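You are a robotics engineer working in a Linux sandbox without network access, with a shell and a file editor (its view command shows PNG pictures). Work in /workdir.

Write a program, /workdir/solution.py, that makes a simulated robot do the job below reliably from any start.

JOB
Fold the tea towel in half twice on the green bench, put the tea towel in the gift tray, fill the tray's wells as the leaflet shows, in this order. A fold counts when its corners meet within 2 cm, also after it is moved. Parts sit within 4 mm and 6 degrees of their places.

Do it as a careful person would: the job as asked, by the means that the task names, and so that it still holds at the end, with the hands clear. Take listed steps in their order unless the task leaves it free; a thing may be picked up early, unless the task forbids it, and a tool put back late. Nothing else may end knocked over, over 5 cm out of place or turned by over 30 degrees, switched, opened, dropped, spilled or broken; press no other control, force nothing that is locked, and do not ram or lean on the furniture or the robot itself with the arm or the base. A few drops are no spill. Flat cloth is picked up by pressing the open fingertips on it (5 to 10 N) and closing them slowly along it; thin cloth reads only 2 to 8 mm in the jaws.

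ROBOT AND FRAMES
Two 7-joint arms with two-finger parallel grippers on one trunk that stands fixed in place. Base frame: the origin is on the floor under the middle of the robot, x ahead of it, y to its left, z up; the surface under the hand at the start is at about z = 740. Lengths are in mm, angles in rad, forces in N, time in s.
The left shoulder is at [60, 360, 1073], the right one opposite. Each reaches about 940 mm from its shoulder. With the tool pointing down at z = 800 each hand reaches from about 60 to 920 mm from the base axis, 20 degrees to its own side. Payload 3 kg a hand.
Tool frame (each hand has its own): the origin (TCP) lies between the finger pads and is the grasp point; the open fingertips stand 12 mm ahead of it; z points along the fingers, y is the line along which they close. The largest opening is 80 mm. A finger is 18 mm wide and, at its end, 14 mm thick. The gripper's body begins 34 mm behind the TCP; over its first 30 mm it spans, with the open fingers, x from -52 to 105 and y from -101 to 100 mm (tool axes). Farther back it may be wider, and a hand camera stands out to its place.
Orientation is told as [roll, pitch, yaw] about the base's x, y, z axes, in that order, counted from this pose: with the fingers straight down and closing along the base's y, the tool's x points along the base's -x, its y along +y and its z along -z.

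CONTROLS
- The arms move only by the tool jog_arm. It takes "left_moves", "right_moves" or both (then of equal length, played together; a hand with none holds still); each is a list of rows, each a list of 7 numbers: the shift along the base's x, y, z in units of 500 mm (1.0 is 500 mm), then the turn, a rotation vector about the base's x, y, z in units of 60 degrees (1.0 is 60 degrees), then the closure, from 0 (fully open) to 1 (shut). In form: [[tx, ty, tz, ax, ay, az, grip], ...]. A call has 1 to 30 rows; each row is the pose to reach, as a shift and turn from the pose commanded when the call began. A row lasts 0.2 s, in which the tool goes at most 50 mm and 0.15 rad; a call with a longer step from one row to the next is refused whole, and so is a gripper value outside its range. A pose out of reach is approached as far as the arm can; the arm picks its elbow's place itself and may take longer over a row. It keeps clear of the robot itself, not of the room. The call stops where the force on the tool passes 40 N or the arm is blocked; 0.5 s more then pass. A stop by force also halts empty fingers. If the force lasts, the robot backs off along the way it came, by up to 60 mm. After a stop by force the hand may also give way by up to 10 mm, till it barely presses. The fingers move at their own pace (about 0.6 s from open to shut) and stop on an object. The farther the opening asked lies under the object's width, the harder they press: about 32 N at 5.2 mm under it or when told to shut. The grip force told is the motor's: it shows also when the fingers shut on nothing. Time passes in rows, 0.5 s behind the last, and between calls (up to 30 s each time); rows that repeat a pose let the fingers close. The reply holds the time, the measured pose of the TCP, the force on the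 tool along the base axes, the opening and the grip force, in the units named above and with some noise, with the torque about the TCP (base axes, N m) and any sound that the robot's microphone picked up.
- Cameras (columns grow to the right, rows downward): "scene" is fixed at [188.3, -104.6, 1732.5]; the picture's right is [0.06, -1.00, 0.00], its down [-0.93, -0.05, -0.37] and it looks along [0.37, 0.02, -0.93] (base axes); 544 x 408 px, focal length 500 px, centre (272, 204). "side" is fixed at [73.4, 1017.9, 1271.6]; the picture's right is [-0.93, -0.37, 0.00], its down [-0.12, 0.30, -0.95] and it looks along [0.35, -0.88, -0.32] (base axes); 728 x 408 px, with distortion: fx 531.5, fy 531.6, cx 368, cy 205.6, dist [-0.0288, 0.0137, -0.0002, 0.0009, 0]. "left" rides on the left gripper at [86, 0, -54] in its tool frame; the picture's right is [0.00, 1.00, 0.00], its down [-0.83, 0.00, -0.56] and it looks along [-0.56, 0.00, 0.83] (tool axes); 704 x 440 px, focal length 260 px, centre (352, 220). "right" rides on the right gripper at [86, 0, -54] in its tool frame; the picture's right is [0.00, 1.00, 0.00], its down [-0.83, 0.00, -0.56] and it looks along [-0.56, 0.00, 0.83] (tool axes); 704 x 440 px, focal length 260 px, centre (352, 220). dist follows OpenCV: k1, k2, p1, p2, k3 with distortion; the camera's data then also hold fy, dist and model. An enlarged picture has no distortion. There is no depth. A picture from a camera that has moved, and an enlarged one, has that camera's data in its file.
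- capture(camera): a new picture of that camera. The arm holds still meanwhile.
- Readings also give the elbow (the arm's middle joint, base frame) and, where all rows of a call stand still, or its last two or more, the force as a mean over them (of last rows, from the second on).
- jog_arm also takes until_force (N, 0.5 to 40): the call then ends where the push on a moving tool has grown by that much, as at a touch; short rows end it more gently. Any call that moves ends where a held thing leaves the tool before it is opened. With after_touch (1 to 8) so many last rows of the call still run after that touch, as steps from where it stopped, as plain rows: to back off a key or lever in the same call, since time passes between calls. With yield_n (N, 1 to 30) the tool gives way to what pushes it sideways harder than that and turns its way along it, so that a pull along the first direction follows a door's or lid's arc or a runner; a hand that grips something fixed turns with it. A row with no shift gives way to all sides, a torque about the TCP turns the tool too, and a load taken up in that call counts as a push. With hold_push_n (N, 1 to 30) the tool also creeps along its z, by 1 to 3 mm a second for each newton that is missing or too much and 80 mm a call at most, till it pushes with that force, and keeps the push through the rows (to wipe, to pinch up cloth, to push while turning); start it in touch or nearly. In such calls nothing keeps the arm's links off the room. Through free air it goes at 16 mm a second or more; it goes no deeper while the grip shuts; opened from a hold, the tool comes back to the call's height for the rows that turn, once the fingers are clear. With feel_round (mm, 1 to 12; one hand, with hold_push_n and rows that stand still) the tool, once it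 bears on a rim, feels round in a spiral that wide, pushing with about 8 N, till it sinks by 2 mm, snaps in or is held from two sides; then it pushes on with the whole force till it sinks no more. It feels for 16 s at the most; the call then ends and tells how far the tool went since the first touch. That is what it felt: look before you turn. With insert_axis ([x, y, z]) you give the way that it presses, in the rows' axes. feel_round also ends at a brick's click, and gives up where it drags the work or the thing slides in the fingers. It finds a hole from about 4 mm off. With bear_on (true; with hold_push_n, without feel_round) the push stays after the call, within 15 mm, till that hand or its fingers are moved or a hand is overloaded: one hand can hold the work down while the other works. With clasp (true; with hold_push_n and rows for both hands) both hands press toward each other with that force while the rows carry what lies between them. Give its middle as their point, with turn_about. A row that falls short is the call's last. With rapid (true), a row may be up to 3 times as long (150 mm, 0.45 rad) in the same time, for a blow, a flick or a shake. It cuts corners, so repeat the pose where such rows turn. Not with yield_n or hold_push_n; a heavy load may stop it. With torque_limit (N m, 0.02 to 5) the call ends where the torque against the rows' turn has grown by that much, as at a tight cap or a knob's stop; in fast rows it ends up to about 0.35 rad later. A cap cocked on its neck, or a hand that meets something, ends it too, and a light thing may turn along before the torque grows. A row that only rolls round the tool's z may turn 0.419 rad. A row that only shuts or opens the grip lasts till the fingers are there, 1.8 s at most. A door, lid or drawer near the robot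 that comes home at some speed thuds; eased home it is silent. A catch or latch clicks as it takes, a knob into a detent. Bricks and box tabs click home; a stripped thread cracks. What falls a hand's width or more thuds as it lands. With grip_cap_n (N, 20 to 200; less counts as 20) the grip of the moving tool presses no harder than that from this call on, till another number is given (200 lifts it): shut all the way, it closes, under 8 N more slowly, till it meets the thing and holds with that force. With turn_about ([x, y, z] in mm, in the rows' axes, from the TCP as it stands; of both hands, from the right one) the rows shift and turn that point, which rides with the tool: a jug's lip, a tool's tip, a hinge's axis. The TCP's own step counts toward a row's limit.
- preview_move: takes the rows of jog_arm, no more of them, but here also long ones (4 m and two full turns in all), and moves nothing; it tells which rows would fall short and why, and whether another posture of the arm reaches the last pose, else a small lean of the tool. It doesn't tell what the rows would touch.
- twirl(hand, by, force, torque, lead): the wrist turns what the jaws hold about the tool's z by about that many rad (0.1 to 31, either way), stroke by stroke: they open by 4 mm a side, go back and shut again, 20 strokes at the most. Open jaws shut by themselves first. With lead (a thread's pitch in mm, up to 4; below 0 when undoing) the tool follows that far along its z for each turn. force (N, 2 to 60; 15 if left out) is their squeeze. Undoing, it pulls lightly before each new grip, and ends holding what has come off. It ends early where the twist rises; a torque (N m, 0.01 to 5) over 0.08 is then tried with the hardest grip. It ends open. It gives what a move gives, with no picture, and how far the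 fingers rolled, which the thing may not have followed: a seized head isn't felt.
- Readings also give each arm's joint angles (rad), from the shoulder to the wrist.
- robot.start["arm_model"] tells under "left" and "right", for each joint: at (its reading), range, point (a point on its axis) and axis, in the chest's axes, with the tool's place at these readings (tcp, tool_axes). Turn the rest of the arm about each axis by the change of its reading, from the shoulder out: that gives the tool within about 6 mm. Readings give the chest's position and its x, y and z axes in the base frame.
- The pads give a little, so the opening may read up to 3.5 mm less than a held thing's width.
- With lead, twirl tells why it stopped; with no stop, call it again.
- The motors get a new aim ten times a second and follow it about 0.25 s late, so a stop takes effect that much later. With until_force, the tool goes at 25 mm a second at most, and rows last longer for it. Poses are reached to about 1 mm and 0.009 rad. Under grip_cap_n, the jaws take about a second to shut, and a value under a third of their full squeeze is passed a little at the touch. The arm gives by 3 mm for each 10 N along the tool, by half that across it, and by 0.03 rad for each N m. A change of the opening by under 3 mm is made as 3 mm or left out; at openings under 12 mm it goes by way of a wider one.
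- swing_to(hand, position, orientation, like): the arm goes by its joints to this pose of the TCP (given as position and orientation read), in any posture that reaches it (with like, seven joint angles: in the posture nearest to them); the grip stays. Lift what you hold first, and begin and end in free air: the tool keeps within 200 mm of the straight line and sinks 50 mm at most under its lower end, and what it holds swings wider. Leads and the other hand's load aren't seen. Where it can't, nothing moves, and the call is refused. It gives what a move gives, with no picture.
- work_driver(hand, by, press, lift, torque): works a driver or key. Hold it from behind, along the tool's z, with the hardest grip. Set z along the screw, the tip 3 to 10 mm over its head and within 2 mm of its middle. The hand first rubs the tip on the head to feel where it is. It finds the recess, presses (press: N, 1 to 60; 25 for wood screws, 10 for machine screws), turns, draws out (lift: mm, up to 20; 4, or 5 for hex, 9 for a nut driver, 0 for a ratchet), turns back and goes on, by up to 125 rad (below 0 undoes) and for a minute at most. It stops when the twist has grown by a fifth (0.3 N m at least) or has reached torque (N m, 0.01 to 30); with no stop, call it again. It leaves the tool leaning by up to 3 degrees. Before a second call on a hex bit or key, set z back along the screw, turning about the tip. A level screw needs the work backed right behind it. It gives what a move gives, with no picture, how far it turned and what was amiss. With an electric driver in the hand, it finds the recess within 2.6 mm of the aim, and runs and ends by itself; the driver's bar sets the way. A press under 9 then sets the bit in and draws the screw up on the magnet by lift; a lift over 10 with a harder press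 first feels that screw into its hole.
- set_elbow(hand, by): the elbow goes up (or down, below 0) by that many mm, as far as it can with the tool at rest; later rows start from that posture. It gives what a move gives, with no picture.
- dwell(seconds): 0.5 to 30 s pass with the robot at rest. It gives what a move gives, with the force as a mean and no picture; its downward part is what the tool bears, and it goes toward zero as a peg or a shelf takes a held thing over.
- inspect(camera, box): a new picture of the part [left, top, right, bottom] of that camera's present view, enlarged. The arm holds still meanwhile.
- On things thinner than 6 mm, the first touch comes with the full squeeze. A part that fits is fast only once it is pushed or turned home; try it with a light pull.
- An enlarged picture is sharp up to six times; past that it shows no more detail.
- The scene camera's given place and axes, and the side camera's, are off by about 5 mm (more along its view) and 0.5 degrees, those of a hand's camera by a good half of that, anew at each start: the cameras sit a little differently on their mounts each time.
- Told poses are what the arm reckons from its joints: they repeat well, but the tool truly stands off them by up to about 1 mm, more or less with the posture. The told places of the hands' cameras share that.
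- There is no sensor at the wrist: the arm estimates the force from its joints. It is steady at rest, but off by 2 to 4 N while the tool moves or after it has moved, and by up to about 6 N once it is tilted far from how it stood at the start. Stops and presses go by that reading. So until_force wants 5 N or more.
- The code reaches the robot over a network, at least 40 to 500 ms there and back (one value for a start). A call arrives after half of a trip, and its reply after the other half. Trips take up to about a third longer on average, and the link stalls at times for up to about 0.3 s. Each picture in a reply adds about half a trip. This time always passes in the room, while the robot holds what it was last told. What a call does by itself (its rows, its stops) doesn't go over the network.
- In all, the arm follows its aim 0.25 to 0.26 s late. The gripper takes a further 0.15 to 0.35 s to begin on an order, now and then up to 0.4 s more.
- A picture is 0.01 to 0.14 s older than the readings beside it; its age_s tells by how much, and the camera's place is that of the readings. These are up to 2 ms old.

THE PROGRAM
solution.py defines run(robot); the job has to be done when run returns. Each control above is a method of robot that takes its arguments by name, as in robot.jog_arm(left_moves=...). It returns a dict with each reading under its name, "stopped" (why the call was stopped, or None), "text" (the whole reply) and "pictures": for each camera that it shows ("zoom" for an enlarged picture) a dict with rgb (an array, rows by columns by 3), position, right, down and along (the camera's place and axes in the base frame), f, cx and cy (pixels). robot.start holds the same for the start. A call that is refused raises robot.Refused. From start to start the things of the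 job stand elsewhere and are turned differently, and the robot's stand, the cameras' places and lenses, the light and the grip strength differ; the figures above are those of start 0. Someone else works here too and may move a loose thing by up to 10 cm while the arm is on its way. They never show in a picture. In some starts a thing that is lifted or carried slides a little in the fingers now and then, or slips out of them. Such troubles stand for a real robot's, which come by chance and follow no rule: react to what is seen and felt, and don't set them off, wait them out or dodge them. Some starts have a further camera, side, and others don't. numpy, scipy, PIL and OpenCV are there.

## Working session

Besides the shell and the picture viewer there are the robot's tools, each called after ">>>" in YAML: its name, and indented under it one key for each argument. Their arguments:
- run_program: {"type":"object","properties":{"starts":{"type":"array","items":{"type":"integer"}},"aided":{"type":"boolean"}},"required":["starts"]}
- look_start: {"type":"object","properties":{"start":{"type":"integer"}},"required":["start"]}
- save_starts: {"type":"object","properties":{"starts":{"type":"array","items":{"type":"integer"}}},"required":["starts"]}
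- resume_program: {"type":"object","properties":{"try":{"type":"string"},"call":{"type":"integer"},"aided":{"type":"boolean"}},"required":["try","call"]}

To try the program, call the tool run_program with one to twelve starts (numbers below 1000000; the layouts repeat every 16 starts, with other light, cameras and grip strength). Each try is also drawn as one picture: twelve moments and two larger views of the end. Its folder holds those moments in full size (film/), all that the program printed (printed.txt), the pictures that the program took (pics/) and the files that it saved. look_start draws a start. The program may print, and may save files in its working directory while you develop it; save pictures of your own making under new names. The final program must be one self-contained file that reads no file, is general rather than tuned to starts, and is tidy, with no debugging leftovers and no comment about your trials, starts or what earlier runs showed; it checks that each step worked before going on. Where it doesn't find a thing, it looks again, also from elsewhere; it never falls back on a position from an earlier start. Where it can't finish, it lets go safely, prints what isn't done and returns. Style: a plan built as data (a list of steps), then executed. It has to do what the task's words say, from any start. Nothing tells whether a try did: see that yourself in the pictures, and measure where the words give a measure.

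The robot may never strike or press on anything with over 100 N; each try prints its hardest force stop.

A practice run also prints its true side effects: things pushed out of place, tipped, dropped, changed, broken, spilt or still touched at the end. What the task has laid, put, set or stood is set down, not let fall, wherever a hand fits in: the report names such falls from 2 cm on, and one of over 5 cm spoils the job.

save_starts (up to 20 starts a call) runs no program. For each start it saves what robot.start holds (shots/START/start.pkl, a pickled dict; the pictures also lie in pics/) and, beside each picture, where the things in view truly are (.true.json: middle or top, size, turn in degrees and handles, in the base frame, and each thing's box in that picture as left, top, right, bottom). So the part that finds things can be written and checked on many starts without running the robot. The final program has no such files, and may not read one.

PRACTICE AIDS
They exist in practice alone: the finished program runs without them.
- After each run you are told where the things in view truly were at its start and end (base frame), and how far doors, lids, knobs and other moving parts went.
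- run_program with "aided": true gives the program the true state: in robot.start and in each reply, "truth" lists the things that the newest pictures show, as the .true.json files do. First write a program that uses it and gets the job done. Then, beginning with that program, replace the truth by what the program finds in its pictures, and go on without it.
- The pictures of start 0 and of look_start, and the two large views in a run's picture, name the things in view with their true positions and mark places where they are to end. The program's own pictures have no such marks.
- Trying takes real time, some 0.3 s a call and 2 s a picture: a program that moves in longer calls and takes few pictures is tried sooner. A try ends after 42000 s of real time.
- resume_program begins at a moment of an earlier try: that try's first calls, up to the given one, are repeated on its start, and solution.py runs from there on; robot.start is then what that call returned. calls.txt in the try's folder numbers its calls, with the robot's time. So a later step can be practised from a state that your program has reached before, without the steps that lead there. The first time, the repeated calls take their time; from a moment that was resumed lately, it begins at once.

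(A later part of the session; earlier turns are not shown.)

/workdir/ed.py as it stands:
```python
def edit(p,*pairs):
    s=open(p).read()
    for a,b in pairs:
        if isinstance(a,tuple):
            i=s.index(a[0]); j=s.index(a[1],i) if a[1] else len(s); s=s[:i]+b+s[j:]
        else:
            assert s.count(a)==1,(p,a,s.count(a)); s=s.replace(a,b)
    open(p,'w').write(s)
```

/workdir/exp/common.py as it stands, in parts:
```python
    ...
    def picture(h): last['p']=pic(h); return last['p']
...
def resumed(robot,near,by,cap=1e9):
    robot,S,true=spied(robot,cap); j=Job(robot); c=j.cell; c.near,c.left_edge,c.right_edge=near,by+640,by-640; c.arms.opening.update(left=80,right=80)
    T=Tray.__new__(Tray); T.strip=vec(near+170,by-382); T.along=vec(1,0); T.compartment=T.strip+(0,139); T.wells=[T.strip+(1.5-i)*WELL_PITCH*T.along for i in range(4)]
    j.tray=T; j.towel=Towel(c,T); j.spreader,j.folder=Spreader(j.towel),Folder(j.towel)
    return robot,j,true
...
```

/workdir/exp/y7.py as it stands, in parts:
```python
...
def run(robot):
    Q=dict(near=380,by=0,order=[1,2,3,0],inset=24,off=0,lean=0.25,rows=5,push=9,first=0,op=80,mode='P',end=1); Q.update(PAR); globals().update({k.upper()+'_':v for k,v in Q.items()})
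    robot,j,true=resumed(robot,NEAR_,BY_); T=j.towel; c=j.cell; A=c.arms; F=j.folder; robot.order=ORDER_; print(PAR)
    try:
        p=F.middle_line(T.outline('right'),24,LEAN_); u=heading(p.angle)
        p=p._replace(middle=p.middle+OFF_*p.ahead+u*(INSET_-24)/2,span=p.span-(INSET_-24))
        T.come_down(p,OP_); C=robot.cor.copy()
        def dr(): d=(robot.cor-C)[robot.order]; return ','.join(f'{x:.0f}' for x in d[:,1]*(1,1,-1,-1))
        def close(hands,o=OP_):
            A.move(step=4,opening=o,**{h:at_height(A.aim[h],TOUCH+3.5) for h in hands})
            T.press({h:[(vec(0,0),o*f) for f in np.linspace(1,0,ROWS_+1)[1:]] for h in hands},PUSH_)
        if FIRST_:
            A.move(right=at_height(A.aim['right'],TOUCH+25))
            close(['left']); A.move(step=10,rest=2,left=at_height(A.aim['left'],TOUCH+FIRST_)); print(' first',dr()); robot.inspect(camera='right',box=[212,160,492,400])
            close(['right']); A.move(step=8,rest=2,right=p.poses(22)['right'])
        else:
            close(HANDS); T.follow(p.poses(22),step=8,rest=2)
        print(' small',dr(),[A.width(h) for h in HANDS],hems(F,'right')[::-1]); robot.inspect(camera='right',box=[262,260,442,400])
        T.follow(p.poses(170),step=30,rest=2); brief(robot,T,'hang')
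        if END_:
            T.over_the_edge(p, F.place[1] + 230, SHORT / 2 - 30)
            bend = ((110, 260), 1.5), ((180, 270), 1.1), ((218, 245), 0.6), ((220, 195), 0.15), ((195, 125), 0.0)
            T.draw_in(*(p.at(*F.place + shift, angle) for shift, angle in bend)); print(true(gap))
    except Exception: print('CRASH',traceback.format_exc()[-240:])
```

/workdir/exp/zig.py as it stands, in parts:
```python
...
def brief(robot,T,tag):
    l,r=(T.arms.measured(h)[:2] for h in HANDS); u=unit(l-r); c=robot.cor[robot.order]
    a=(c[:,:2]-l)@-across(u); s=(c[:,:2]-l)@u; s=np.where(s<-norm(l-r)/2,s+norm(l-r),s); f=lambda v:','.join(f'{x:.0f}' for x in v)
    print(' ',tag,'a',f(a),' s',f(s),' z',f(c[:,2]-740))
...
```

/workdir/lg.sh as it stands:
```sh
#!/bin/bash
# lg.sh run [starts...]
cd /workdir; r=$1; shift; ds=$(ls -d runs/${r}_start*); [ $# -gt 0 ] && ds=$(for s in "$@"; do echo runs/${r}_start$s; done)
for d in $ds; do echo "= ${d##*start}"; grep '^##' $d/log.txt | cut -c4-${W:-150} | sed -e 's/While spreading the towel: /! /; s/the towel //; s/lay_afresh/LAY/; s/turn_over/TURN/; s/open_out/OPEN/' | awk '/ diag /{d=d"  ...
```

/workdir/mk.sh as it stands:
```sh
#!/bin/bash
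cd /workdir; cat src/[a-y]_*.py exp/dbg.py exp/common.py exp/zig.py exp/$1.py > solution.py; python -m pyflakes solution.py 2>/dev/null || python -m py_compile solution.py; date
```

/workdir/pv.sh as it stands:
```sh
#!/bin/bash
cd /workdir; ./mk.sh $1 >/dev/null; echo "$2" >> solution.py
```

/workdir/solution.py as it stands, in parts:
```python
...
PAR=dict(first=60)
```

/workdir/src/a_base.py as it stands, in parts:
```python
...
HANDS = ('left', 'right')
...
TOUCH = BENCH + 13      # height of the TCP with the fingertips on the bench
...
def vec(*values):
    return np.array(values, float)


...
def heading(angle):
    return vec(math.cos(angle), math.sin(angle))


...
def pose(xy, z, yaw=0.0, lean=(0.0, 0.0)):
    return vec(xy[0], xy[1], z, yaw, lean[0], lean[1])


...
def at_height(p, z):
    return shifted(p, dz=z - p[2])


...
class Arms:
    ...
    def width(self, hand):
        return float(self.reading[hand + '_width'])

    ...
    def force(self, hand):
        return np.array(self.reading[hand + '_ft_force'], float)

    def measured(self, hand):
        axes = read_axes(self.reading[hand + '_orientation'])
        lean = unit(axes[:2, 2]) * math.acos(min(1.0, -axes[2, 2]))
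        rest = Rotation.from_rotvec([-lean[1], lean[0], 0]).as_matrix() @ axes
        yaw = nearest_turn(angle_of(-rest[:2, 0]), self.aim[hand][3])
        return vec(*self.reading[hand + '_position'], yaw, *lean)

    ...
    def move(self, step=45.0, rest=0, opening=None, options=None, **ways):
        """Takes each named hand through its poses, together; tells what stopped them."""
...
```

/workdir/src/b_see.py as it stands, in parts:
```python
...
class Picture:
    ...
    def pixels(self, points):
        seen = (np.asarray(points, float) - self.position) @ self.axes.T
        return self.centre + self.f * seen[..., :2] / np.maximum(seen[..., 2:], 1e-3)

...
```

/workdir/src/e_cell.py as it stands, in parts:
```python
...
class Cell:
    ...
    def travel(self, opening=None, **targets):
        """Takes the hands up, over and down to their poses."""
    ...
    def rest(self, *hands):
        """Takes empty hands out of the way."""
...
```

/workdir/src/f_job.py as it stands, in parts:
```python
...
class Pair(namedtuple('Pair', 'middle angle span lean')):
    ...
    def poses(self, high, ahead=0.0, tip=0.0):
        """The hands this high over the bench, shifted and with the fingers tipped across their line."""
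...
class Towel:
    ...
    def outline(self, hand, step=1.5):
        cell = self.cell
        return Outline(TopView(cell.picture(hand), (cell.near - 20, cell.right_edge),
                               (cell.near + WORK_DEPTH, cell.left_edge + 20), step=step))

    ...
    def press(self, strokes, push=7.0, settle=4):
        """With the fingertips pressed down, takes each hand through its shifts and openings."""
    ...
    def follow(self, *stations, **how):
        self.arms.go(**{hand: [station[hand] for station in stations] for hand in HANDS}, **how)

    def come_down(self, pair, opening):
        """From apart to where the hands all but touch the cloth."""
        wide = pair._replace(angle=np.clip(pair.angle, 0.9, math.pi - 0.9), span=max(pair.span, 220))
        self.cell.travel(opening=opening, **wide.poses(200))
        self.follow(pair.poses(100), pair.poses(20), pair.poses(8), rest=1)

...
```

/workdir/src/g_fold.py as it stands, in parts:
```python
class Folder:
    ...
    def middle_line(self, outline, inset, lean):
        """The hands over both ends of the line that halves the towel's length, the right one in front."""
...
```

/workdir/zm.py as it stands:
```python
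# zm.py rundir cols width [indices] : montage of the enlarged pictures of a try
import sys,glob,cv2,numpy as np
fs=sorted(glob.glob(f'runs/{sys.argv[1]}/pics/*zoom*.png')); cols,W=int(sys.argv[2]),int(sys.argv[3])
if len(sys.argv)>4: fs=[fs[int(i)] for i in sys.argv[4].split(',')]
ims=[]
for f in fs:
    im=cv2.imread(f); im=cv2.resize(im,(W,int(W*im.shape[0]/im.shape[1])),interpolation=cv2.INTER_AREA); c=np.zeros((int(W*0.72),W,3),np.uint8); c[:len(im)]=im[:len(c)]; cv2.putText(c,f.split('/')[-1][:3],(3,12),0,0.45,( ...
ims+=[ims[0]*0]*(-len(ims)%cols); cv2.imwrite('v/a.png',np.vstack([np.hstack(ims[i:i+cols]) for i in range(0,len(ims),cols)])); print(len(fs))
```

View /workdir/v/a.png

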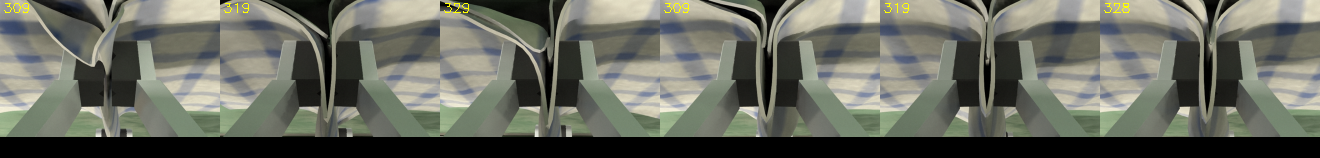

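```bash
cd /workdir && python zm.py '095*' 2 560; grep -A1 -E '^(1[0-9]|20) ' runs/095_start56/log.txt | cut -c1-230 | sed 's/J[-0-9.,]*//g'
```

```text
2
10 jog_arm close>press t=625  | l [677 55 811] F[1 -1 -0] w3.8  | r [499 55 756] F[1 2 12] w12.9 
      [502 183 743] [503 -59 757] [501 -67 741] [503 183 741] open 0.35 top 828.0
11 jog_arm  t=626  | l [677 55 811] F[1 -1 -0] w3.8  | r [497 54 774] F[1 -0 1] w12.5 
      [500 183 743] [503 -61 757] [501 -69 741] [501 183 741] open 0.35 top 828.0
12 capture hems
## #12 626s  small 39,37,36,35 [3.8, 12.5] [135.5 133.5]
13 inspect 
14 jog_arm follow t=629  | l [676 56 921] F[1 -0 1] w3.8  | r [497 54 922] F[1 2 -2] w12.5 
      [476 66 784] [489 12 800] [484 36 771] [482 48 779] open 0.07 top 943.0
--
15 jog_arm over_the_edge>follow t=634  | l [346 184 912] F[1 2 -0] w3.8  | r [346 2 912] F[4 2 -1] w12.2 
      [345 -14 774] [376 -10 790] [367 -8 760] [357 -11 771] open 0.07 top 931.0
16 jog_arm over_the_edge>follow t=636  | l [428 184 791] F[-1 1 1] w3.8  | r [429 2 792] F[2 2 0] w12.2 
      [355 -18 684] [394 13 741] [371 -9 670] [364 -15 682] open 0.14 top 812.0
17 jog_arm draw_in>follow t=641  | l [664 -11 768] F[-0 2 3] w3.8  | r [484 -12 770] F[2 1 1] w12.5 
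      [465 115 744] [467 76 741] [473 126 743] [465 113 742] open 0.22 top 791.0
18 jog_arm draw_in>set_jaws t=647  | l [663 -11 768] F[-0 1 2] w39.9  | r [484 -12 769] F[3 0 0] w40.7 
      [466 118 745] [467 77 741] [474 128 743] [466 116 741] open 0.25 top 779.0
19 jog_arm draw_in>follow t=648  | l [664 -11 841] F[0 -0 0] w39.9  | r [484 -13 842] F[0 -1 2] w40.7 
20 jog_arm draw_in>part t=651  | l [676 118 1001] F[2 1 0] w79.8  | r [472 -142 1002] F[2 2 -0] w80.2 
## #20 651s GAP 52 [[-1,-32,1],[-2,6,1],[6,18,3],[-2,8,5]]
```

View /workdir/v/a.png

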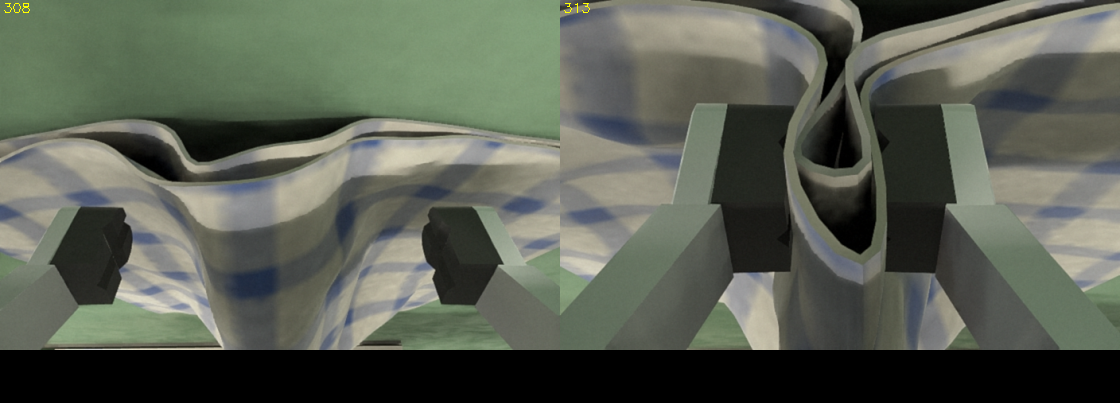

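```bash
cd /workdir && ./pv.sh y7 "PAR=dict(first=8)"
```

```text
(no output)
```

>>> resume_program:
  try: "081_start56"
  call: 250
  aided: true

```text
start 56: the program ran to its end; ended at 649 s after 20 calls; force stops 0; side effects: none; picture: runs/096_start56/film.png
truly, at the start (base frame, mm): tea towel middle [589.0, 253.0, 759.0], its own corners [[551.0, 177.0, 741.0], [627.0, 156.0, 741.0], [574.0, 331.0, 741.0], [508.0, 360.0, 741.0]], 26% lying open; green bench top [745.0, 0.0, 740.0], turned 90.0 degrees; gift tray top [550.0, -243.0, 744.0], turned 90.0 degrees; copper cup middle [661.0, -60.0, 770.0], turned 137.0 degrees; copper cup middle [758.0, -225.0, 770.0], turned -139.0 degrees; tea tin middle [805.0, -10.0, 775.0], turned 116.0 degrees; pocket flask middle [778.0, -418.0, 820.0], turned 134.0 degrees; gift tray middle [550.0, -280.0, 757.0], turned -90.0 degrees; gift leaflet middle [988.0, -21.0, 873.0], turned -88.0 degrees
truly, at the end (base frame, mm): tea towel middle [569.0, 32.0, 745.0], its own corners [[463.0, 112.0, 746.0], [457.0, 94.0, 741.0], [465.0, 117.0, 742.0], [461.0, 106.0, 741.0]], 26% lying open; green bench top [745.0, 0.0, 740.0], turned 90.0 degrees; gift tray top [550.0, -243.0, 744.0], turned 90.0 degrees; copper cup middle [560.0, -566.0, 770.0], turned 139.0 degrees; copper cup middle [758.0, -225.0, 770.0], turned -139.0 degrees; tea tin middle [650.0, -567.0, 775.0], turned 118.0 degrees; pocket flask middle [440.0, -567.0, 820.0], turned 133.0 degrees; gift tray middle [550.0, -280.0, 757.0], turned -90.0 degrees; gift leaflet middle [988.0, -21.0, 873.0], turned -88.0 degrees
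```

```bash
cd /workdir && ./pv.sh y7 "PAR=dict(first=25,op=64)"
```

```text
(no output)
```

>>> resume_program:
  try: "081_start56"
  call: 250
  aided: true

```text
start 56: the program ran to its end; ended at 650 s after 20 calls; force stops 0; side effects: none; picture: runs/097_start56/film.png
truly, at the start (base frame, mm): tea towel middle [589.0, 253.0, 759.0], its own corners [[551.0, 177.0, 741.0], [627.0, 156.0, 741.0], [574.0, 331.0, 741.0], [508.0, 360.0, 741.0]], 26% lying open; green bench top [745.0, 0.0, 740.0], turned 90.0 degrees; gift tray top [550.0, -243.0, 744.0], turned 90.0 degrees; copper cup middle [661.0, -60.0, 770.0], turned 137.0 degrees; copper cup middle [758.0, -225.0, 770.0], turned -139.0 degrees; tea tin middle [805.0, -10.0, 775.0], turned 116.0 degrees; pocket flask middle [778.0, -418.0, 820.0], turned 134.0 degrees; gift tray middle [550.0, -280.0, 757.0], turned -90.0 degrees; gift leaflet middle [988.0, -21.0, 873.0], turned -88.0 degrees
truly, at the end (base frame, mm): tea towel middle [570.0, 42.0, 744.0], its own corners [[465.0, 114.0, 745.0], [450.0, 96.0, 741.0], [455.0, 123.0, 742.0], [471.0, 130.0, 742.0]], 27% lying open; green bench top [745.0, 0.0, 740.0], turned 90.0 degrees; gift tray top [550.0, -243.0, 744.0], turned 90.0 degrees; copper cup middle [560.0, -566.0, 770.0], turned 139.0 degrees; copper cup middle [758.0, -225.0, 770.0], turned -139.0 degrees; tea tin middle [650.0, -567.0, 775.0], turned 118.0 degrees; pocket flask middle [440.0, -567.0, 820.0], turned 133.0 degrees; gift tray middle [550.0, -280.0, 757.0], turned -90.0 degrees; gift leaflet middle [988.0, -21.0, 873.0], turned -88.0 degrees
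```

```bash
cd /workdir && ./lg.sh 096; ./lg.sh 097; python zm.py '09[67]*' 4 380
```

```text
= 56
#0 {'first': 8}
#7  first 2,0,2,1
#12  small 31,28,38,38 [3.8, 4.2] [144.5 138.5]
#14   hang a 34,22,-16,-32  s -17,-13,-19,-25  z 51,25,44,46
#20 GAP 24 [[-4,-13,1],[0,-1,1],[4,10,2],[2,5,6]] p[3.8,4.2]
= 56
#0 {'first': 25, 'op': 64}
#7  first 2,0,-0,-0
#12  small 33,23,20,21 [3.4, 7.6] [147.5 154. ]
#14   hang a 18,9,3,-14  s -26,-24,-10,-21  z 50,18,18,36
#20 GAP 40 [[-10,-20,1],[-5,7,2],[11,14,2],[5,-2,5]] p[3.4,4.6]
4
```

View /workdir/v/a.png

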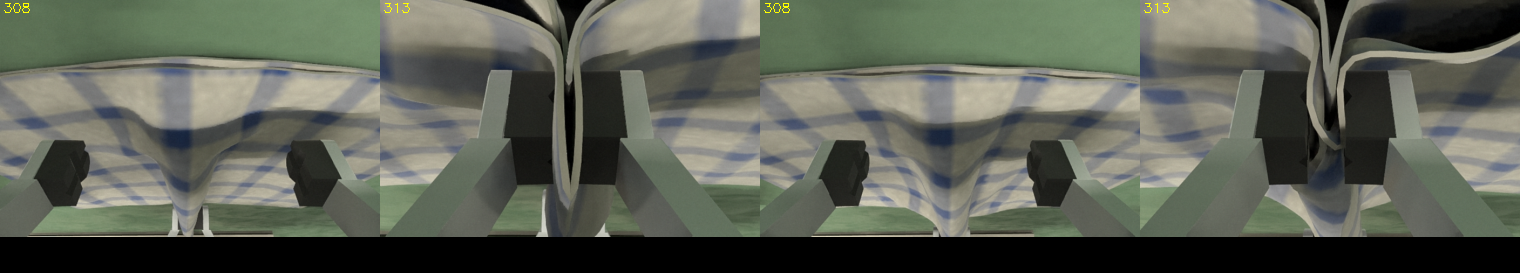

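```bash
cd /workdir && for r in 062 067 073; do for d in runs/${r}_start*; do echo -n "${d##*/}: "; grep '^##' $d/log.txt | grep -o -E '(start|open_out|turn_over|lay_afresh|smooth|open_dog_ears|fetch) [0-9]+x[0-9]+ a(9[0-9]|10[0-9]) .*' | sed -E 's/^(.).* z\[([^]]*)\] ?(FLAT)?/\1\2\3/' | tr '\n' ' '; echo; done; done | cut -c1-220
```

```text
062_start32: l0,1,0,5 l12,5,5,21 l0,0,0,0 t-1,0,0,0 t-1,0,0,0 t-1,0,0,0 
062_start33: l6,4,0,6 t1,4,0,5 t1,0,0,6 t1,1,0,7 o1,1,0,7 o1,1,0,7 o1,1,0,7 o1,1,0,7 o1,1,0,7 o1,1,0,7 
062_start34: 
062_start35: l0,0,0,7 t0,0,3,8 
062_start36: l6,11,6,0 l0,0,0,2 t0,0,0,2 
062_start37: l2,0,2,0 t0,0,1,0 t0,0,1,0 l5,0,0,0 t5,0,0,0 t5,-1,0,0 t5,-1,0,0 o5,-1,0,0 
062_start39: l11,1,1,2 l7,3,3,1 l3,3,2,4 l0,7,6,0 l13,6,22,3 
062_start41: l0,27,1,8 t0,27,1,8 t0,26,1,8 t0,13,1,8 l17,13,9,3 
062_start42: 
062_start44: l9,0,0,5 
062_start46: l1,15,0,7 l6,2,0,2 l8,4,2,7 l4,3,10,8 
062_start47: l11,14,0,4 l13,6,0,0 l10,8,0,6 
067_start48: l9,11,0,7 l0,0,0,0 l0,0,0,0 l10,12,5,13 
067_start49: l10,0,0,7 l0,5,0,7 l11,0,0,6 
067_start50: l0,0,0,11 l0,0,1,11 l0,3,2,12 l9,0,0,8 l0,1,2,9 
067_start51: 
067_start52: l5,0,0,6 
067_start53: l9,0,17,10FLAT l7,0,0,7 
067_start54: l4,0,3,20 l22,0,1,14 l2,0,6,10FLAT l2,0,5,10 l1,0,8,11 l0,1,5,12 l10,0,7,9 
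067_start55: l0,0,1,8 l12,8,1,12 l0,4,1,0 l11,9,13,11 
067_start56: l0,2,2,0 l1,8,5,0 l9,15,7,0 l2,0,1,0 l6,18,4,2 l0,4,0,0 l9,11,3,6 o4,13,16,6 l6,10,16,4 l9,0,19,5 
067_start57: l16,14,0,17 l1,0,0,4 l21,0,6,18 
067_start58: l0,0,3,7 l13,6,4,7 l0,3,0,8 l17,2,8,4 l0,0,0,8 
067_start59: l20,0,0,8 l1,0,0,3 l18,13,0,0 l14,0,0,0 l18,12,0,8 
073_start56: l1,12,7,0FLAT 
```

```bash
cd /workdir && tail -3 runs/096_start56/calls.txt | cut -c1-100; cat >> exp/zig.py <<'EOF'
def peek(robot,T,xy,yaws=(0,-0.8,-1.57),hand='left'):
    for yaw in yaws:
        T.cell.travel(opening=80,**{hand:pose(xy-30*heading(yaw),TOUCH+22,yaw,0.25*heading(yaw))})
        robot.inspect(camera=hand,box=[232,90,472,250])
EOF
cat > exp/y8.py <<'EOF'
def run(robot):
    robot,j,true=resumed(robot,380,0); T=j.towel; c=j.cell
    c.rest('right'); T.cell.picture('left'); peek(robot,T,robot.cor[:,:2].mean(0)+(0,-10))
EOF
./mk.sh y8
```

```text
268 644.7 s jog_arm
269 646.1 s jog_arm
270 648.6 s jog_arm
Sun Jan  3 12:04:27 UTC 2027
```

>>> resume_program:
  try: "096_start56"
  call: 270
  aided: true

```text
start 56: the program ran to its end; ended at 668 s after 9 calls; force stops 0; side effects: none; picture: runs/098_start56/film.png
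truly, at the start (base frame, mm): tea towel middle [589.0, 253.0, 759.0], its own corners [[551.0, 177.0, 741.0], [627.0, 156.0, 741.0], [574.0, 331.0, 741.0], [508.0, 360.0, 741.0]], 26% lying open; green bench top [745.0, 0.0, 740.0], turned 90.0 degrees; gift tray top [550.0, -243.0, 744.0], turned 90.0 degrees; copper cup middle [661.0, -60.0, 770.0], turned 137.0 degrees; copper cup middle [758.0, -225.0, 770.0], turned -139.0 degrees; tea tin middle [805.0, -10.0, 775.0], turned 116.0 degrees; pocket flask middle [778.0, -418.0, 820.0], turned 134.0 degrees; gift tray middle [550.0, -280.0, 757.0], turned -90.0 degrees; gift leaflet middle [988.0, -21.0, 873.0], turned -88.0 degrees
truly, at the end (base frame, mm): tea towel middle [569.0, 32.0, 745.0], its own corners [[463.0, 112.0, 746.0], [457.0, 94.0, 741.0], [465.0, 117.0, 742.0], [461.0, 106.0, 741.0]], 26% lying open; green bench top [745.0, 0.0, 740.0], turned 90.0 degrees; gift tray top [550.0, -243.0, 744.0], turned 90.0 degrees; copper cup middle [560.0, -566.0, 770.0], turned 139.0 degrees; copper cup middle [758.0, -225.0, 770.0], turned -139.0 degrees; tea tin middle [650.0, -567.0, 775.0], turned 118.0 degrees; pocket flask middle [440.0, -567.0, 820.0], turned 133.0 degrees; gift tray middle [550.0, -280.0, 757.0], turned -90.0 degrees
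```

```bash
cd /workdir && python zm.py '098*' 3 520
```

```text
3
```

View /workdir/v/a.png

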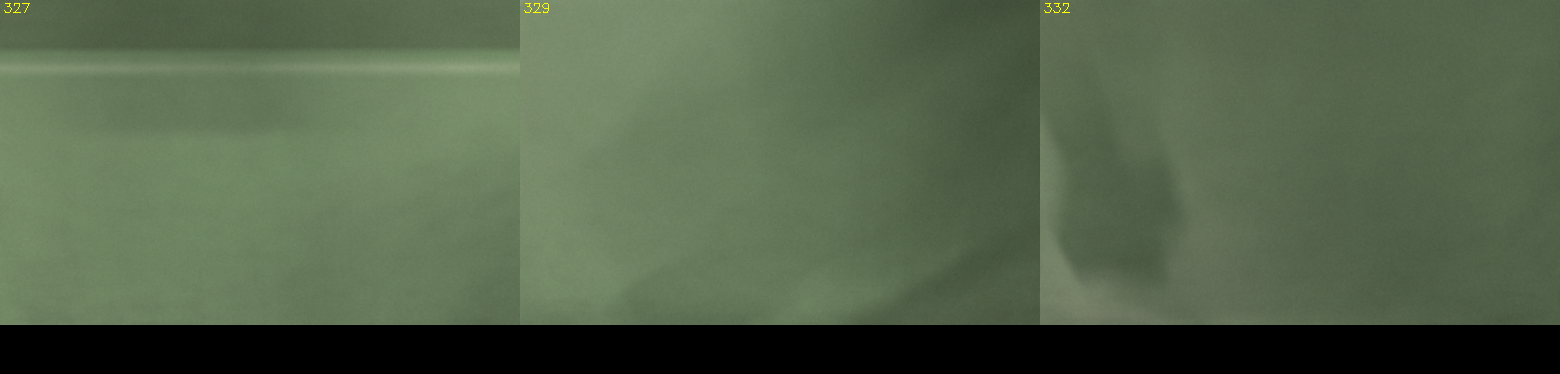

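```bash
cd /workdir && python - <<'EOF'
from ed import edit
edit('exp/zig.py',("pose(xy-30*heading(yaw),TOUCH+22,yaw,0.25*heading(yaw))})\n        robot.inspect(camera=hand,box=[232,90,472,250])",
"pose(xy-20*heading(yaw),TOUCH+25,yaw,0.35*heading(yaw))})\n        u,v=T.cell.picture(hand).pixels([*xy,746]); robot.inspect(camera=hand,box=[int(u-120),int(v-75),int(u+120),min(439,int(v+75))])"))
edit('zm.py',("im=cv2.imread(f);","im=cv2.imread(f); im=im[::-1,::-1] if __import__('os').environ.get('R') else im;"))
EOF
./mk.sh y8
```

```text
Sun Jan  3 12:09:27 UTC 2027
```

>>> resume_program:
  try: "096_start56"
  call: 270
  aided: true

```text
start 56: the program ran to its end; ended at 671 s after 12 calls; force stops 0; side effects: none; picture: runs/099_start56/film.png
truly, at the start (base frame, mm): tea towel middle [589.0, 253.0, 759.0], its own corners [[551.0, 177.0, 741.0], [627.0, 156.0, 741.0], [574.0, 331.0, 741.0], [508.0, 360.0, 741.0]], 26% lying open; green bench top [745.0, 0.0, 740.0], turned 90.0 degrees; gift tray top [550.0, -243.0, 744.0], turned 90.0 degrees; copper cup middle [661.0, -60.0, 770.0], turned 137.0 degrees; copper cup middle [758.0, -225.0, 770.0], turned -139.0 degrees; tea tin middle [805.0, -10.0, 775.0], turned 116.0 degrees; pocket flask middle [778.0, -418.0, 820.0], turned 134.0 degrees; gift tray middle [550.0, -280.0, 757.0], turned -90.0 degrees; gift leaflet middle [988.0, -21.0, 873.0], turned -88.0 degrees
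truly, at the end (base frame, mm): tea towel middle [569.0, 32.0, 745.0], its own corners [[463.0, 112.0, 746.0], [457.0, 94.0, 741.0], [465.0, 117.0, 742.0], [461.0, 106.0, 741.0]], 26% lying open; green bench top [745.0, 0.0, 740.0], turned 90.0 degrees; gift tray top [550.0, -243.0, 744.0], turned 90.0 degrees; copper cup middle [560.0, -566.0, 770.0], turned 139.0 degrees; copper cup middle [758.0, -225.0, 770.0], turned -139.0 degrees; tea tin middle [650.0, -567.0, 775.0], turned 118.0 degrees; pocket flask middle [440.0, -567.0, 820.0], turned 133.0 degrees; gift tray middle [550.0, -280.0, 757.0], turned -90.0 degrees
```

```bash
cd /workdir && R=1 python zm.py '099*' 3 520
```

```text
3
```

View /workdir/v/a.png

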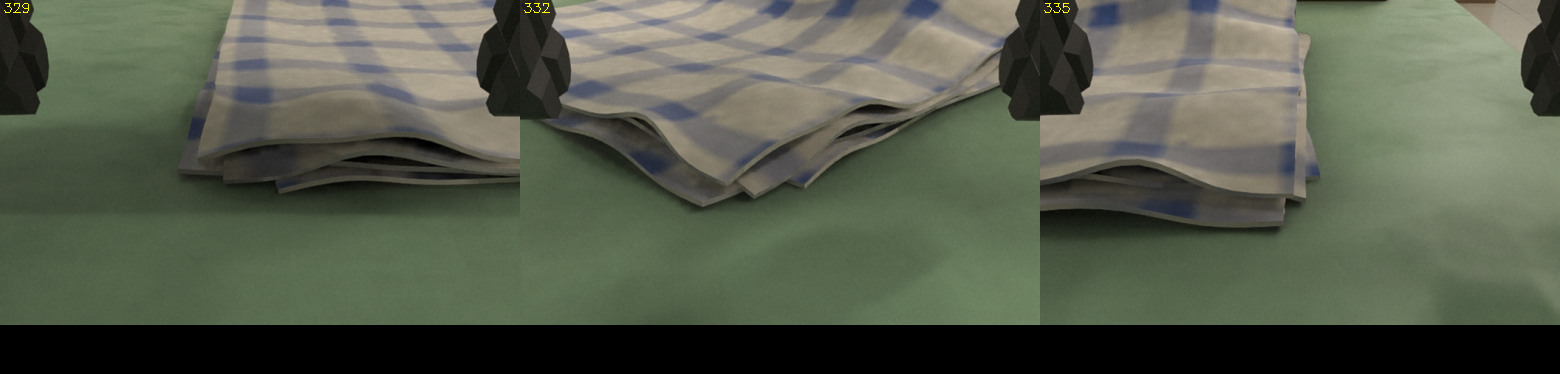

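```bash
cd /workdir && cat > exp/y8.py <<'EOF'
def run(robot):
    robot,j,true=resumed(robot,380,0); T=j.towel; c=j.cell
    c.rest('left'); peek(robot,T,vec(462,0),(0,),'right'); peek(robot,T,vec(700,0),(3.14,),'right')
EOF
./mk.sh y8
```

```text
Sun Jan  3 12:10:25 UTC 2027
```

>>> resume_program:
  try: "096_start56"
  call: 270
  aided: true

```text
start 56: the program crashed; ended at 666 s after 6 calls; force stops 0; side effects: none; picture: runs/100_start56/film.png
truly, at the start (base frame, mm): tea towel middle [589.0, 253.0, 759.0], its own corners [[551.0, 177.0, 741.0], [627.0, 156.0, 741.0], [574.0, 331.0, 741.0], [508.0, 360.0, 741.0]], 26% lying open; green bench top [745.0, 0.0, 740.0], turned 90.0 degrees; gift tray top [550.0, -243.0, 744.0], turned 90.0 degrees; copper cup middle [661.0, -60.0, 770.0], turned 137.0 degrees; copper cup middle [758.0, -225.0, 770.0], turned -139.0 degrees; tea tin middle [805.0, -10.0, 775.0], turned 116.0 degrees; pocket flask middle [778.0, -418.0, 820.0], turned 134.0 degrees; gift tray middle [550.0, -280.0, 757.0], turned -90.0 degrees; gift leaflet middle [988.0, -21.0, 873.0], turned -88.0 degrees
truly, at the end (base frame, mm): tea towel middle [569.0, 32.0, 745.0], its own corners [[463.0, 112.0, 746.0], [457.0, 94.0, 741.0], [465.0, 117.0, 742.0], [461.0, 106.0, 741.0]], 26% lying open; green bench top [745.0, 0.0, 740.0], turned 90.0 degrees; gift tray top [550.0, -243.0, 744.0], turned 90.0 degrees; copper cup middle [560.0, -566.0, 770.0], turned 139.0 degrees; copper cup middle [758.0, -225.0, 770.0], turned -139.0 degrees; tea tin middle [650.0, -567.0, 775.0], turned 118.0 degrees; pocket flask middle [440.0, -567.0, 820.0], turned 133.0 degrees; gift leaflet middle [988.0, -21.0,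 873.0], turned -88.0 degrees; gift tray middle [550.0, -280.0, 757.0], turned -90.0 degrees
Traceback (most recent call last):
  File "solution.py", line 1692, in run
    c.rest('left'); peek(robot,T,vec(462,0),(0,),'right'); peek(robot,T,vec(700,0),(3.14,),'right')
                                                           ~~~~^^^^^^^^^^^^^^^^^^^^^^^^^^^^^^^^^^^^
  File "solution.py", line 1688, in peek
    T.cell.travel(opening=80,**{hand:pose(xy-20*heading(yaw),TOUCH+25,yaw,0.35*heading(yaw))})
    ~~~~~~~~~~~~~^^^^^^^^^^^^^^^^^^^^^^^^^^^^^^^^^^^^^^^^^^^^^^^^^^^^^^^^^^^^^^^^^^^^^^^^^^^^^
  File "solution.py", line 638, in travel
    self.arms.go(rest=1, opening=opening, **ways)
    ~~~~~~~~~~~~^^^^^^^^^^^^^^^^^^^^^^^^^^^^^^^^^
  File "solution.py", line 202, in go
    raise Trouble(f'the {hand} hand stayed {miss:.0f} mm short: {stopped}')
<run_path>.Trouble: the right hand stayed 24 mm short: None
```

```bash
cd /workdir && R=1 python zm.py '100*' 2 640
```

```text
1
```

View /workdir/v/a.png

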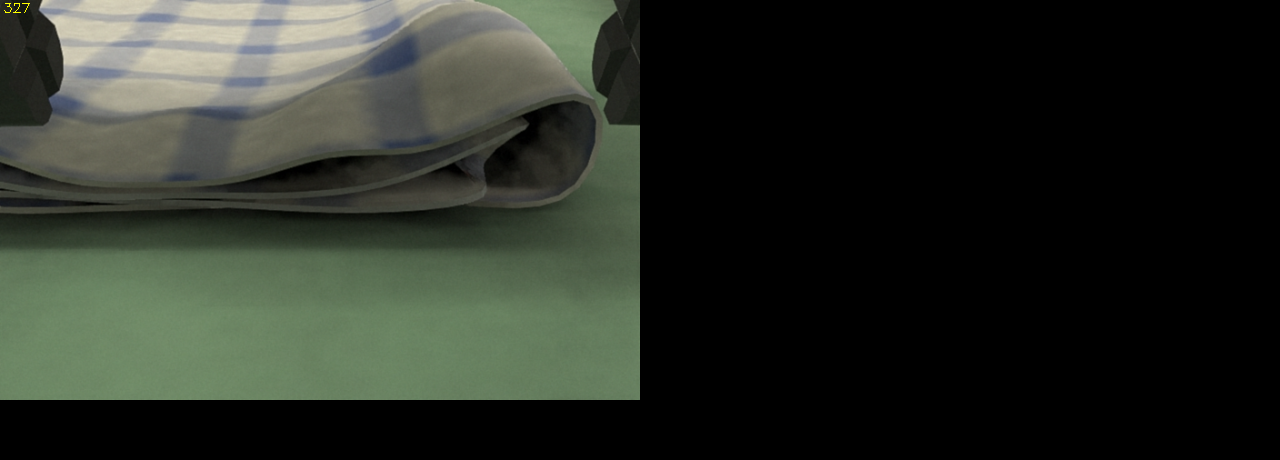

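```bash
cd /workdir && for r in 096 097; do grep -A1 -E '^(1[4-7]) ' runs/${r}_start56/log.txt | grep -v '^--' | sed -E 's/J[-0-9.,]*//g; s/F\[[^]]*\]//g; s/jog_arm//; s/open.*//' | cut -c1-130; done
```

```text
14  follow t=631  | l [677 55 922]  w3.8  | r [497 54 922]  w4.2 
      [472 86 786] [480 20 791] [484 32 765] [478 70 784] 
15  over_the_edge>follow t=636  | l [346 184 912]  w3.8  | r [345 3 912]  w4.2 
      [292 -14 784] [366 -14 779] [352 -10 751] [307 -12 782] 
16  over_the_edge>follow t=638  | l [429 184 792]  w3.8  | r [429 2 792]  w4.2 
      [350 -23 689] [382 -20 700] [372 -17 675] [362 -20 691] 
17  draw_in>follow t=644  | l [664 -11 770]  w3.8  | r [483 -12 770]  w4.2 
      [462 110 746] [456 90 741] [464 114 742] [460 103 742] 
14  follow t=625  | l [677 55 922]  w3.4  | r [498 54 922]  w4.6 
      [476 68 776] [472 36 790] [474 45 758] [488 51 758] 
15  over_the_edge>follow t=630  | l [346 184 912]  w3.4  | r [346 2 912]  w4.2 
      [342 -19 770] [361 -24 781] [357 -23 751] [348 -9 749] 
16  over_the_edge>follow t=633  | l [429 183 793]  w3.4  | r [428 2 792]  w4.2 
      [354 -17 681] [375 -26 695] [368 -25 668] [361 -9 664] 
17  draw_in>follow t=639  | l [664 -11 770]  w3.4  | r [484 -13 769]  w4.2 
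      [466 114 745] [451 95 741] [455 123 742] [471 129 742] 
```

```bash
cd /workdir && python - <<'EOF'
from ed import edit
edit('exp/y7.py',("SHORT / 2 - 30)\n","SHORT / 2 - 30); z=robot.cor[robot.order,2]; print(' edge',z[3]-z)\n"),
("print(true(gap))\n","q=robot.cor[robot.order]; print(' end y',q[:,1]-q[3,1],'x',q[:,0]-q[3,0],'z',q[:,2]-740,true(gap)[:6])\n"))
EOF
./pv.sh y7 "PAR=dict(first=42,op=64,off=-3)"
```

```text
(no output)
```

>>> resume_program:
  try: "081_start56"
  call: 250
  aided: true

```text
start 56: the program ran to its end; ended at 652 s after 20 calls; force stops 0; side effects: none; picture: runs/101_start56/film.png
truly, at the start (base frame, mm): tea towel middle [589.0, 253.0, 759.0], its own corners [[551.0, 177.0, 741.0], [627.0, 156.0, 741.0], [574.0, 331.0, 741.0], [508.0, 360.0, 741.0]], 26% lying open; green bench top [745.0, 0.0, 740.0], turned 90.0 degrees; gift tray top [550.0, -243.0, 744.0], turned 90.0 degrees; copper cup middle [661.0, -60.0, 770.0], turned 137.0 degrees; copper cup middle [758.0, -225.0, 770.0], turned -139.0 degrees; tea tin middle [805.0, -10.0, 775.0], turned 116.0 degrees; pocket flask middle [778.0, -418.0, 820.0], turned 134.0 degrees; gift tray middle [550.0, -280.0, 757.0], turned -90.0 degrees; gift leaflet middle [988.0, -21.0, 873.0], turned -88.0 degrees
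truly, at the end (base frame, mm): tea towel middle [563.0, 44.0, 744.0], its own corners [[450.0, 105.0, 747.0], [444.0, 100.0, 741.0], [449.0, 126.0, 743.0], [447.0, 104.0, 745.0]], 27% lying open; green bench top [745.0, 0.0, 740.0], turned 90.0 degrees; gift tray top [550.0, -243.0, 744.0], turned 90.0 degrees; copper cup middle [560.0, -566.0, 770.0], turned 139.0 degrees; copper cup middle [758.0, -225.0, 770.0], turned -139.0 degrees; tea tin middle [650.0, -567.0, 775.0], turned 118.0 degrees; pocket flask middle [440.0, -567.0, 820.0], turned 133.0 degrees; gift tray middle [550.0, -280.0, 757.0], turned -90.0 degrees; gift leaflet middle [988.0, -21.0, 873.0], turned -88.0 degrees
```

```bash
cd /workdir && ./pv.sh y7 "PAR=dict(first=42,op=80,off=-3)"
```

```text
(no output)
```

>>> resume_program:
  try: "081_start56"
  call: 250
  aided: true

```text
start 56: the program ran to its end; ended at 657 s after 20 calls; force stops 0; side effects: none; picture: runs/102_start56/film.png
truly, at the start (base frame, mm): tea towel middle [589.0, 253.0, 759.0], its own corners [[551.0, 177.0, 741.0], [627.0, 156.0, 741.0], [574.0, 331.0, 741.0], [508.0, 360.0, 741.0]], 26% lying open; green bench top [745.0, 0.0, 740.0], turned 90.0 degrees; gift tray top [550.0, -243.0, 744.0], turned 90.0 degrees; copper cup middle [661.0, -60.0, 770.0], turned 137.0 degrees; copper cup middle [758.0, -225.0, 770.0], turned -139.0 degrees; tea tin middle [805.0, -10.0, 775.0], turned 116.0 degrees; pocket flask middle [778.0, -418.0, 820.0], turned 134.0 degrees; gift tray middle [550.0, -280.0, 757.0], turned -90.0 degrees; gift leaflet middle [988.0, -21.0, 873.0], turned -88.0 degrees
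truly, at the end (base frame, mm): tea towel middle [570.0, 35.0, 744.0], its own corners [[463.0, 115.0, 748.0], [456.0, 96.0, 741.0], [465.0, 116.0, 741.0], [463.0, 116.0, 742.0]], 26% lying open; green bench top [745.0, 0.0, 740.0], turned 90.0 degrees; gift tray top [550.0, -243.0, 744.0], turned 90.0 degrees; copper cup middle [560.0, -566.0, 770.0], turned 139.0 degrees; copper cup middle [758.0, -225.0, 770.0], turned -139.0 degrees; tea tin middle [650.0, -567.0, 775.0], turned 118.0 degrees; pocket flask middle [440.0, -567.0, 820.0], turned 133.0 degrees; gift tray middle [550.0, -280.0, 757.0], turned -90.0 degrees; gift leaflet middle [988.0, -21.0, 873.0], turned -88.0 degrees
```

```bash
cd /workdir && ./pv.sh y7 "PAR=dict(first=25,op=64,off=-3,inset=60)"
```

```text
(no output)
```

>>> resume_program:
  try: "081_start56"
  call: 250
  aided: true

```text
start 56: the program ran to its end; ended at 650 s after 20 calls; force stops 0; side effects: none; picture: runs/103_start56/film.png
truly, at the start (base frame, mm): tea towel middle [589.0, 253.0, 759.0], its own corners [[551.0, 177.0, 741.0], [627.0, 156.0, 741.0], [574.0, 331.0, 741.0], [508.0, 360.0, 741.0]], 26% lying open; green bench top [745.0, 0.0, 740.0], turned 90.0 degrees; gift tray top [550.0, -243.0, 744.0], turned 90.0 degrees; copper cup middle [661.0, -60.0, 770.0], turned 137.0 degrees; copper cup middle [758.0, -225.0, 770.0], turned -139.0 degrees; tea tin middle [805.0, -10.0, 775.0], turned 116.0 degrees; pocket flask middle [778.0, -418.0, 820.0], turned 134.0 degrees; gift tray middle [550.0, -280.0, 757.0], turned -90.0 degrees; gift leaflet middle [988.0, -21.0, 873.0], turned -88.0 degrees
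truly, at the end (base frame, mm): tea towel middle [544.0, 40.0, 745.0], its own corners [[433.0, 105.0, 749.0], [424.0, 94.0, 741.0], [434.0, 120.0, 743.0], [429.0, 104.0, 743.0]], 26% lying open; green bench top [745.0, 0.0, 740.0], turned 90.0 degrees; gift tray top [550.0, -243.0, 744.0], turned 90.0 degrees; copper cup middle [560.0, -566.0, 770.0], turned 139.0 degrees; copper cup middle [758.0, -225.0, 770.0], turned -139.0 degrees; tea tin middle [650.0, -567.0, 775.0], turned 118.0 degrees; pocket flask middle [440.0, -567.0, 820.0], turned 133.0 degrees; gift tray middle [550.0, -280.0, 757.0], turned -90.0 degrees; gift leaflet middle [988.0, -21.0, 873.0], turned -88.0 degrees
```

```bash
cd /workdir && for r in 101 102 103; do ./lg.sh $r; done; R=1 python zm.py '10[123]*' 6 260
```

```text
= 56
#0 {'first': 42, 'op': 64, 'off': -3}
#7  first 2,2,3,2
#12  small 34,23,34,34 [10.3, 4.9] [147.  137.5]
#14   hang a 32,7,1,-11  s -24,-26,-19,-24  z 49,18,41,42
#16  edge [-1. 28.  4.  0.] p[10.3,4.9]
#20  end y [-5. 21. -1.  0.] x [-6. -1. -3.  0.] z [1. 3. 5. 7.] GAP 27
= 56
#0 {'first': 42, 'op': 80, 'off': -3}
#7  first 7,6,6,6
#12  small 53,41,33,32 [4.2, 4.6] [128.5 136.5]
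#14   hang a 10,-1,-2,-17  s -24,-20,-16,-19  z 61,36,36,41
#16  edge [-18.   7.   6.   0.] p[4.2,4.6]
#20  end y [-19.   1.   1.   0.] x [-7.  2.  0.  0.] z [1. 1. 2. 8.] GAP 22
= 56
#0 {'first': 25, 'op': 64, 'off': -3, 'inset': 60}
#7  first 1,1,1,1
#12  small 33,26,35,35 [10.3, 4.9] [143.5 132. ]
#14   hang a 27,-2,-9,-22  s -43,-57,-58,-58  z 44,22,38,41
#16  edge [-9. 20.  3.  0.] p[10.3,4.9]
#20  end y [-11.  15.  -1.   0.] x [-9.  1. -4.  0.] z [1. 3. 3. 9.] GAP 28
6
```

View /workdir/v/a.png

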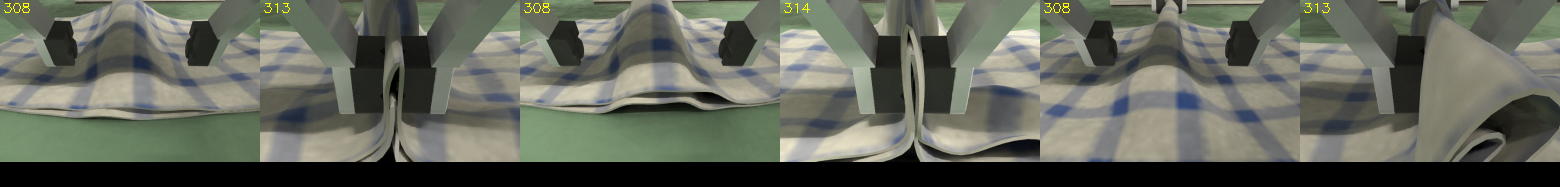

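```bash
cd /workdir && cat > exp/y9.py <<'EOF'
def run(robot):
    Q=dict(near=380,by=0,order=[1,2,3,0],inset=14,off=-3,lean=0.25,push=9,first=0); Q.update(PAR); globals().update({k.upper()+'_':v for k,v in Q.items()})
    robot,j,true=resumed(robot,NEAR_,BY_); T=j.towel; c=j.cell; A=c.arms; F=j.folder; robot.order=ORDER_; print(PAR)
    try:
        p=F.middle_line(T.outline('right'),24,LEAN_); u=heading(p.angle)
        p=p._replace(middle=p.middle+OFF_*p.ahead+u*(INSET_-24)/2,span=p.span-(INSET_-24))
        T.come_down(p,80); C=robot.cor.copy()
        def dr(): d=(robot.cor-C)[robot.order]; return ','.join(f'{x:.0f}' for x in d[:,1]*(1,1,-1,-1))
        def shot(): robot.inspect(camera='right',box=[252,245,452,385])
        A.move(step=4,**{h:at_height(A.aim[h],TOUCH+3.5) for h in HANDS})
        for o in 72,60,44,24,10,0:
            T.press({h:[(vec(0,0),o)] for h in HANDS},PUSH_,4 if o==72 else 1); print(o,dr(),A.width('right'),A.force('right'),A.reading['right_torque'],A.measured('right')[:3]); shot()
        T.follow(p.poses(22),step=8,rest=2); print(' small',dr(),[A.width(h) for h in HANDS]); shot()
        T.follow(p.poses(170),step=30,rest=2); brief(robot,T,'hang'); shot()
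    except Exception: print('CRASH',traceback.format_exc()[-240:])
EOF
./pv.sh y9 "PAR={}"
```

```text
(no output)
```

>>> resume_program:
  try: "081_start56"
  call: 250
  aided: true

```text
start 56: the program ran to its end; ended at 624 s after 20 calls; force stops 0; side effects: gt towel is still touched; picture: runs/104_start56/film.png
truly, at the start (base frame, mm): tea towel middle [589.0, 253.0, 759.0], its own corners [[551.0, 177.0, 741.0], [627.0, 156.0, 741.0], [574.0, 331.0, 741.0], [508.0, 360.0, 741.0]], 26% lying open; green bench top [745.0, 0.0, 740.0], turned 90.0 degrees; gift tray top [550.0, -243.0, 744.0], turned 90.0 degrees; copper cup middle [661.0, -60.0, 770.0], turned 137.0 degrees; copper cup middle [758.0, -225.0, 770.0], turned -139.0 degrees; tea tin middle [805.0, -10.0, 775.0], turned 116.0 degrees; pocket flask middle [778.0, -418.0, 820.0], turned 134.0 degrees; gift tray middle [550.0, -280.0, 757.0], turned -90.0 degrees; gift leaflet middle [988.0, -21.0, 873.0], turned -88.0 degrees
truly, at the end (base frame, mm): tea towel middle [583.0, 59.0, 854.0], its own corners [[474.0, 67.0, 779.0], [478.0, 33.0, 787.0], [476.0, 45.0, 776.0], [482.0, 49.0, 775.0]], 6% lying open; green bench top [745.0, 0.0, 740.0], turned 90.0 degrees; gift tray top [550.0, -243.0, 744.0], turned 90.0 degrees; copper cup middle [560.0, -566.0, 770.0], turned 139.0 degrees; copper cup middle [758.0, -225.0, 770.0], turned -139.0 degrees; tea tin middle [650.0, -567.0, 775.0], turned 118.0 degrees; pocket flask middle [440.0, -567.0, 820.0], turned 133.0 degrees; gift leaflet middle [988.0, -21.0, 873.0], turned -88.0 degrees; gift tray middle [550.0, -280.0, 757.0], turned -90.0 degrees
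```

```bash
cd /workdir && ./lg.sh 104; R=1 python zm.py '104*' 4 380
```

```text
= 56
#0 {}
#5 72 6,4,4,3 69.9 [ 1.  -0.4  7.6] [-0.17, 0.34, 0.04] [488.6  58.5 757. ]
#7 60 11,9,9,8 60.0 [ 1.  -0.6  9.7] [-0.2, 0.55, 0.03] [488.9  58.5 756.9]
#9 44 19,18,17,16 43.7 [2.3 0.7 9. ] [-0.23, 0.53, -0.13] [489.1  58.6 756.9]
#11 24 29,27,27,27 23.9 [ 1.1 -0.8  9.1] [-0.11, 0.28, -0.18] [488.9  58.4 757. ]
#13 10 37,36,34,33 9.1 [ 1.6 -1.6 11.6] [-0.05, 0.42, -0.11] [488.9  58.1 756.9]
#15 0 39,37,34,33 4.6 [2.7 0.8 7.4] [0.0, 0.47, -0.1] [489.1  58.3 757.1]
#17  small 38,37,35,35 [4.2, 4.6]
#19   hang a 21,8,5,-11  s -10,-13,-7,-13  z 47,36,35,39
8
```

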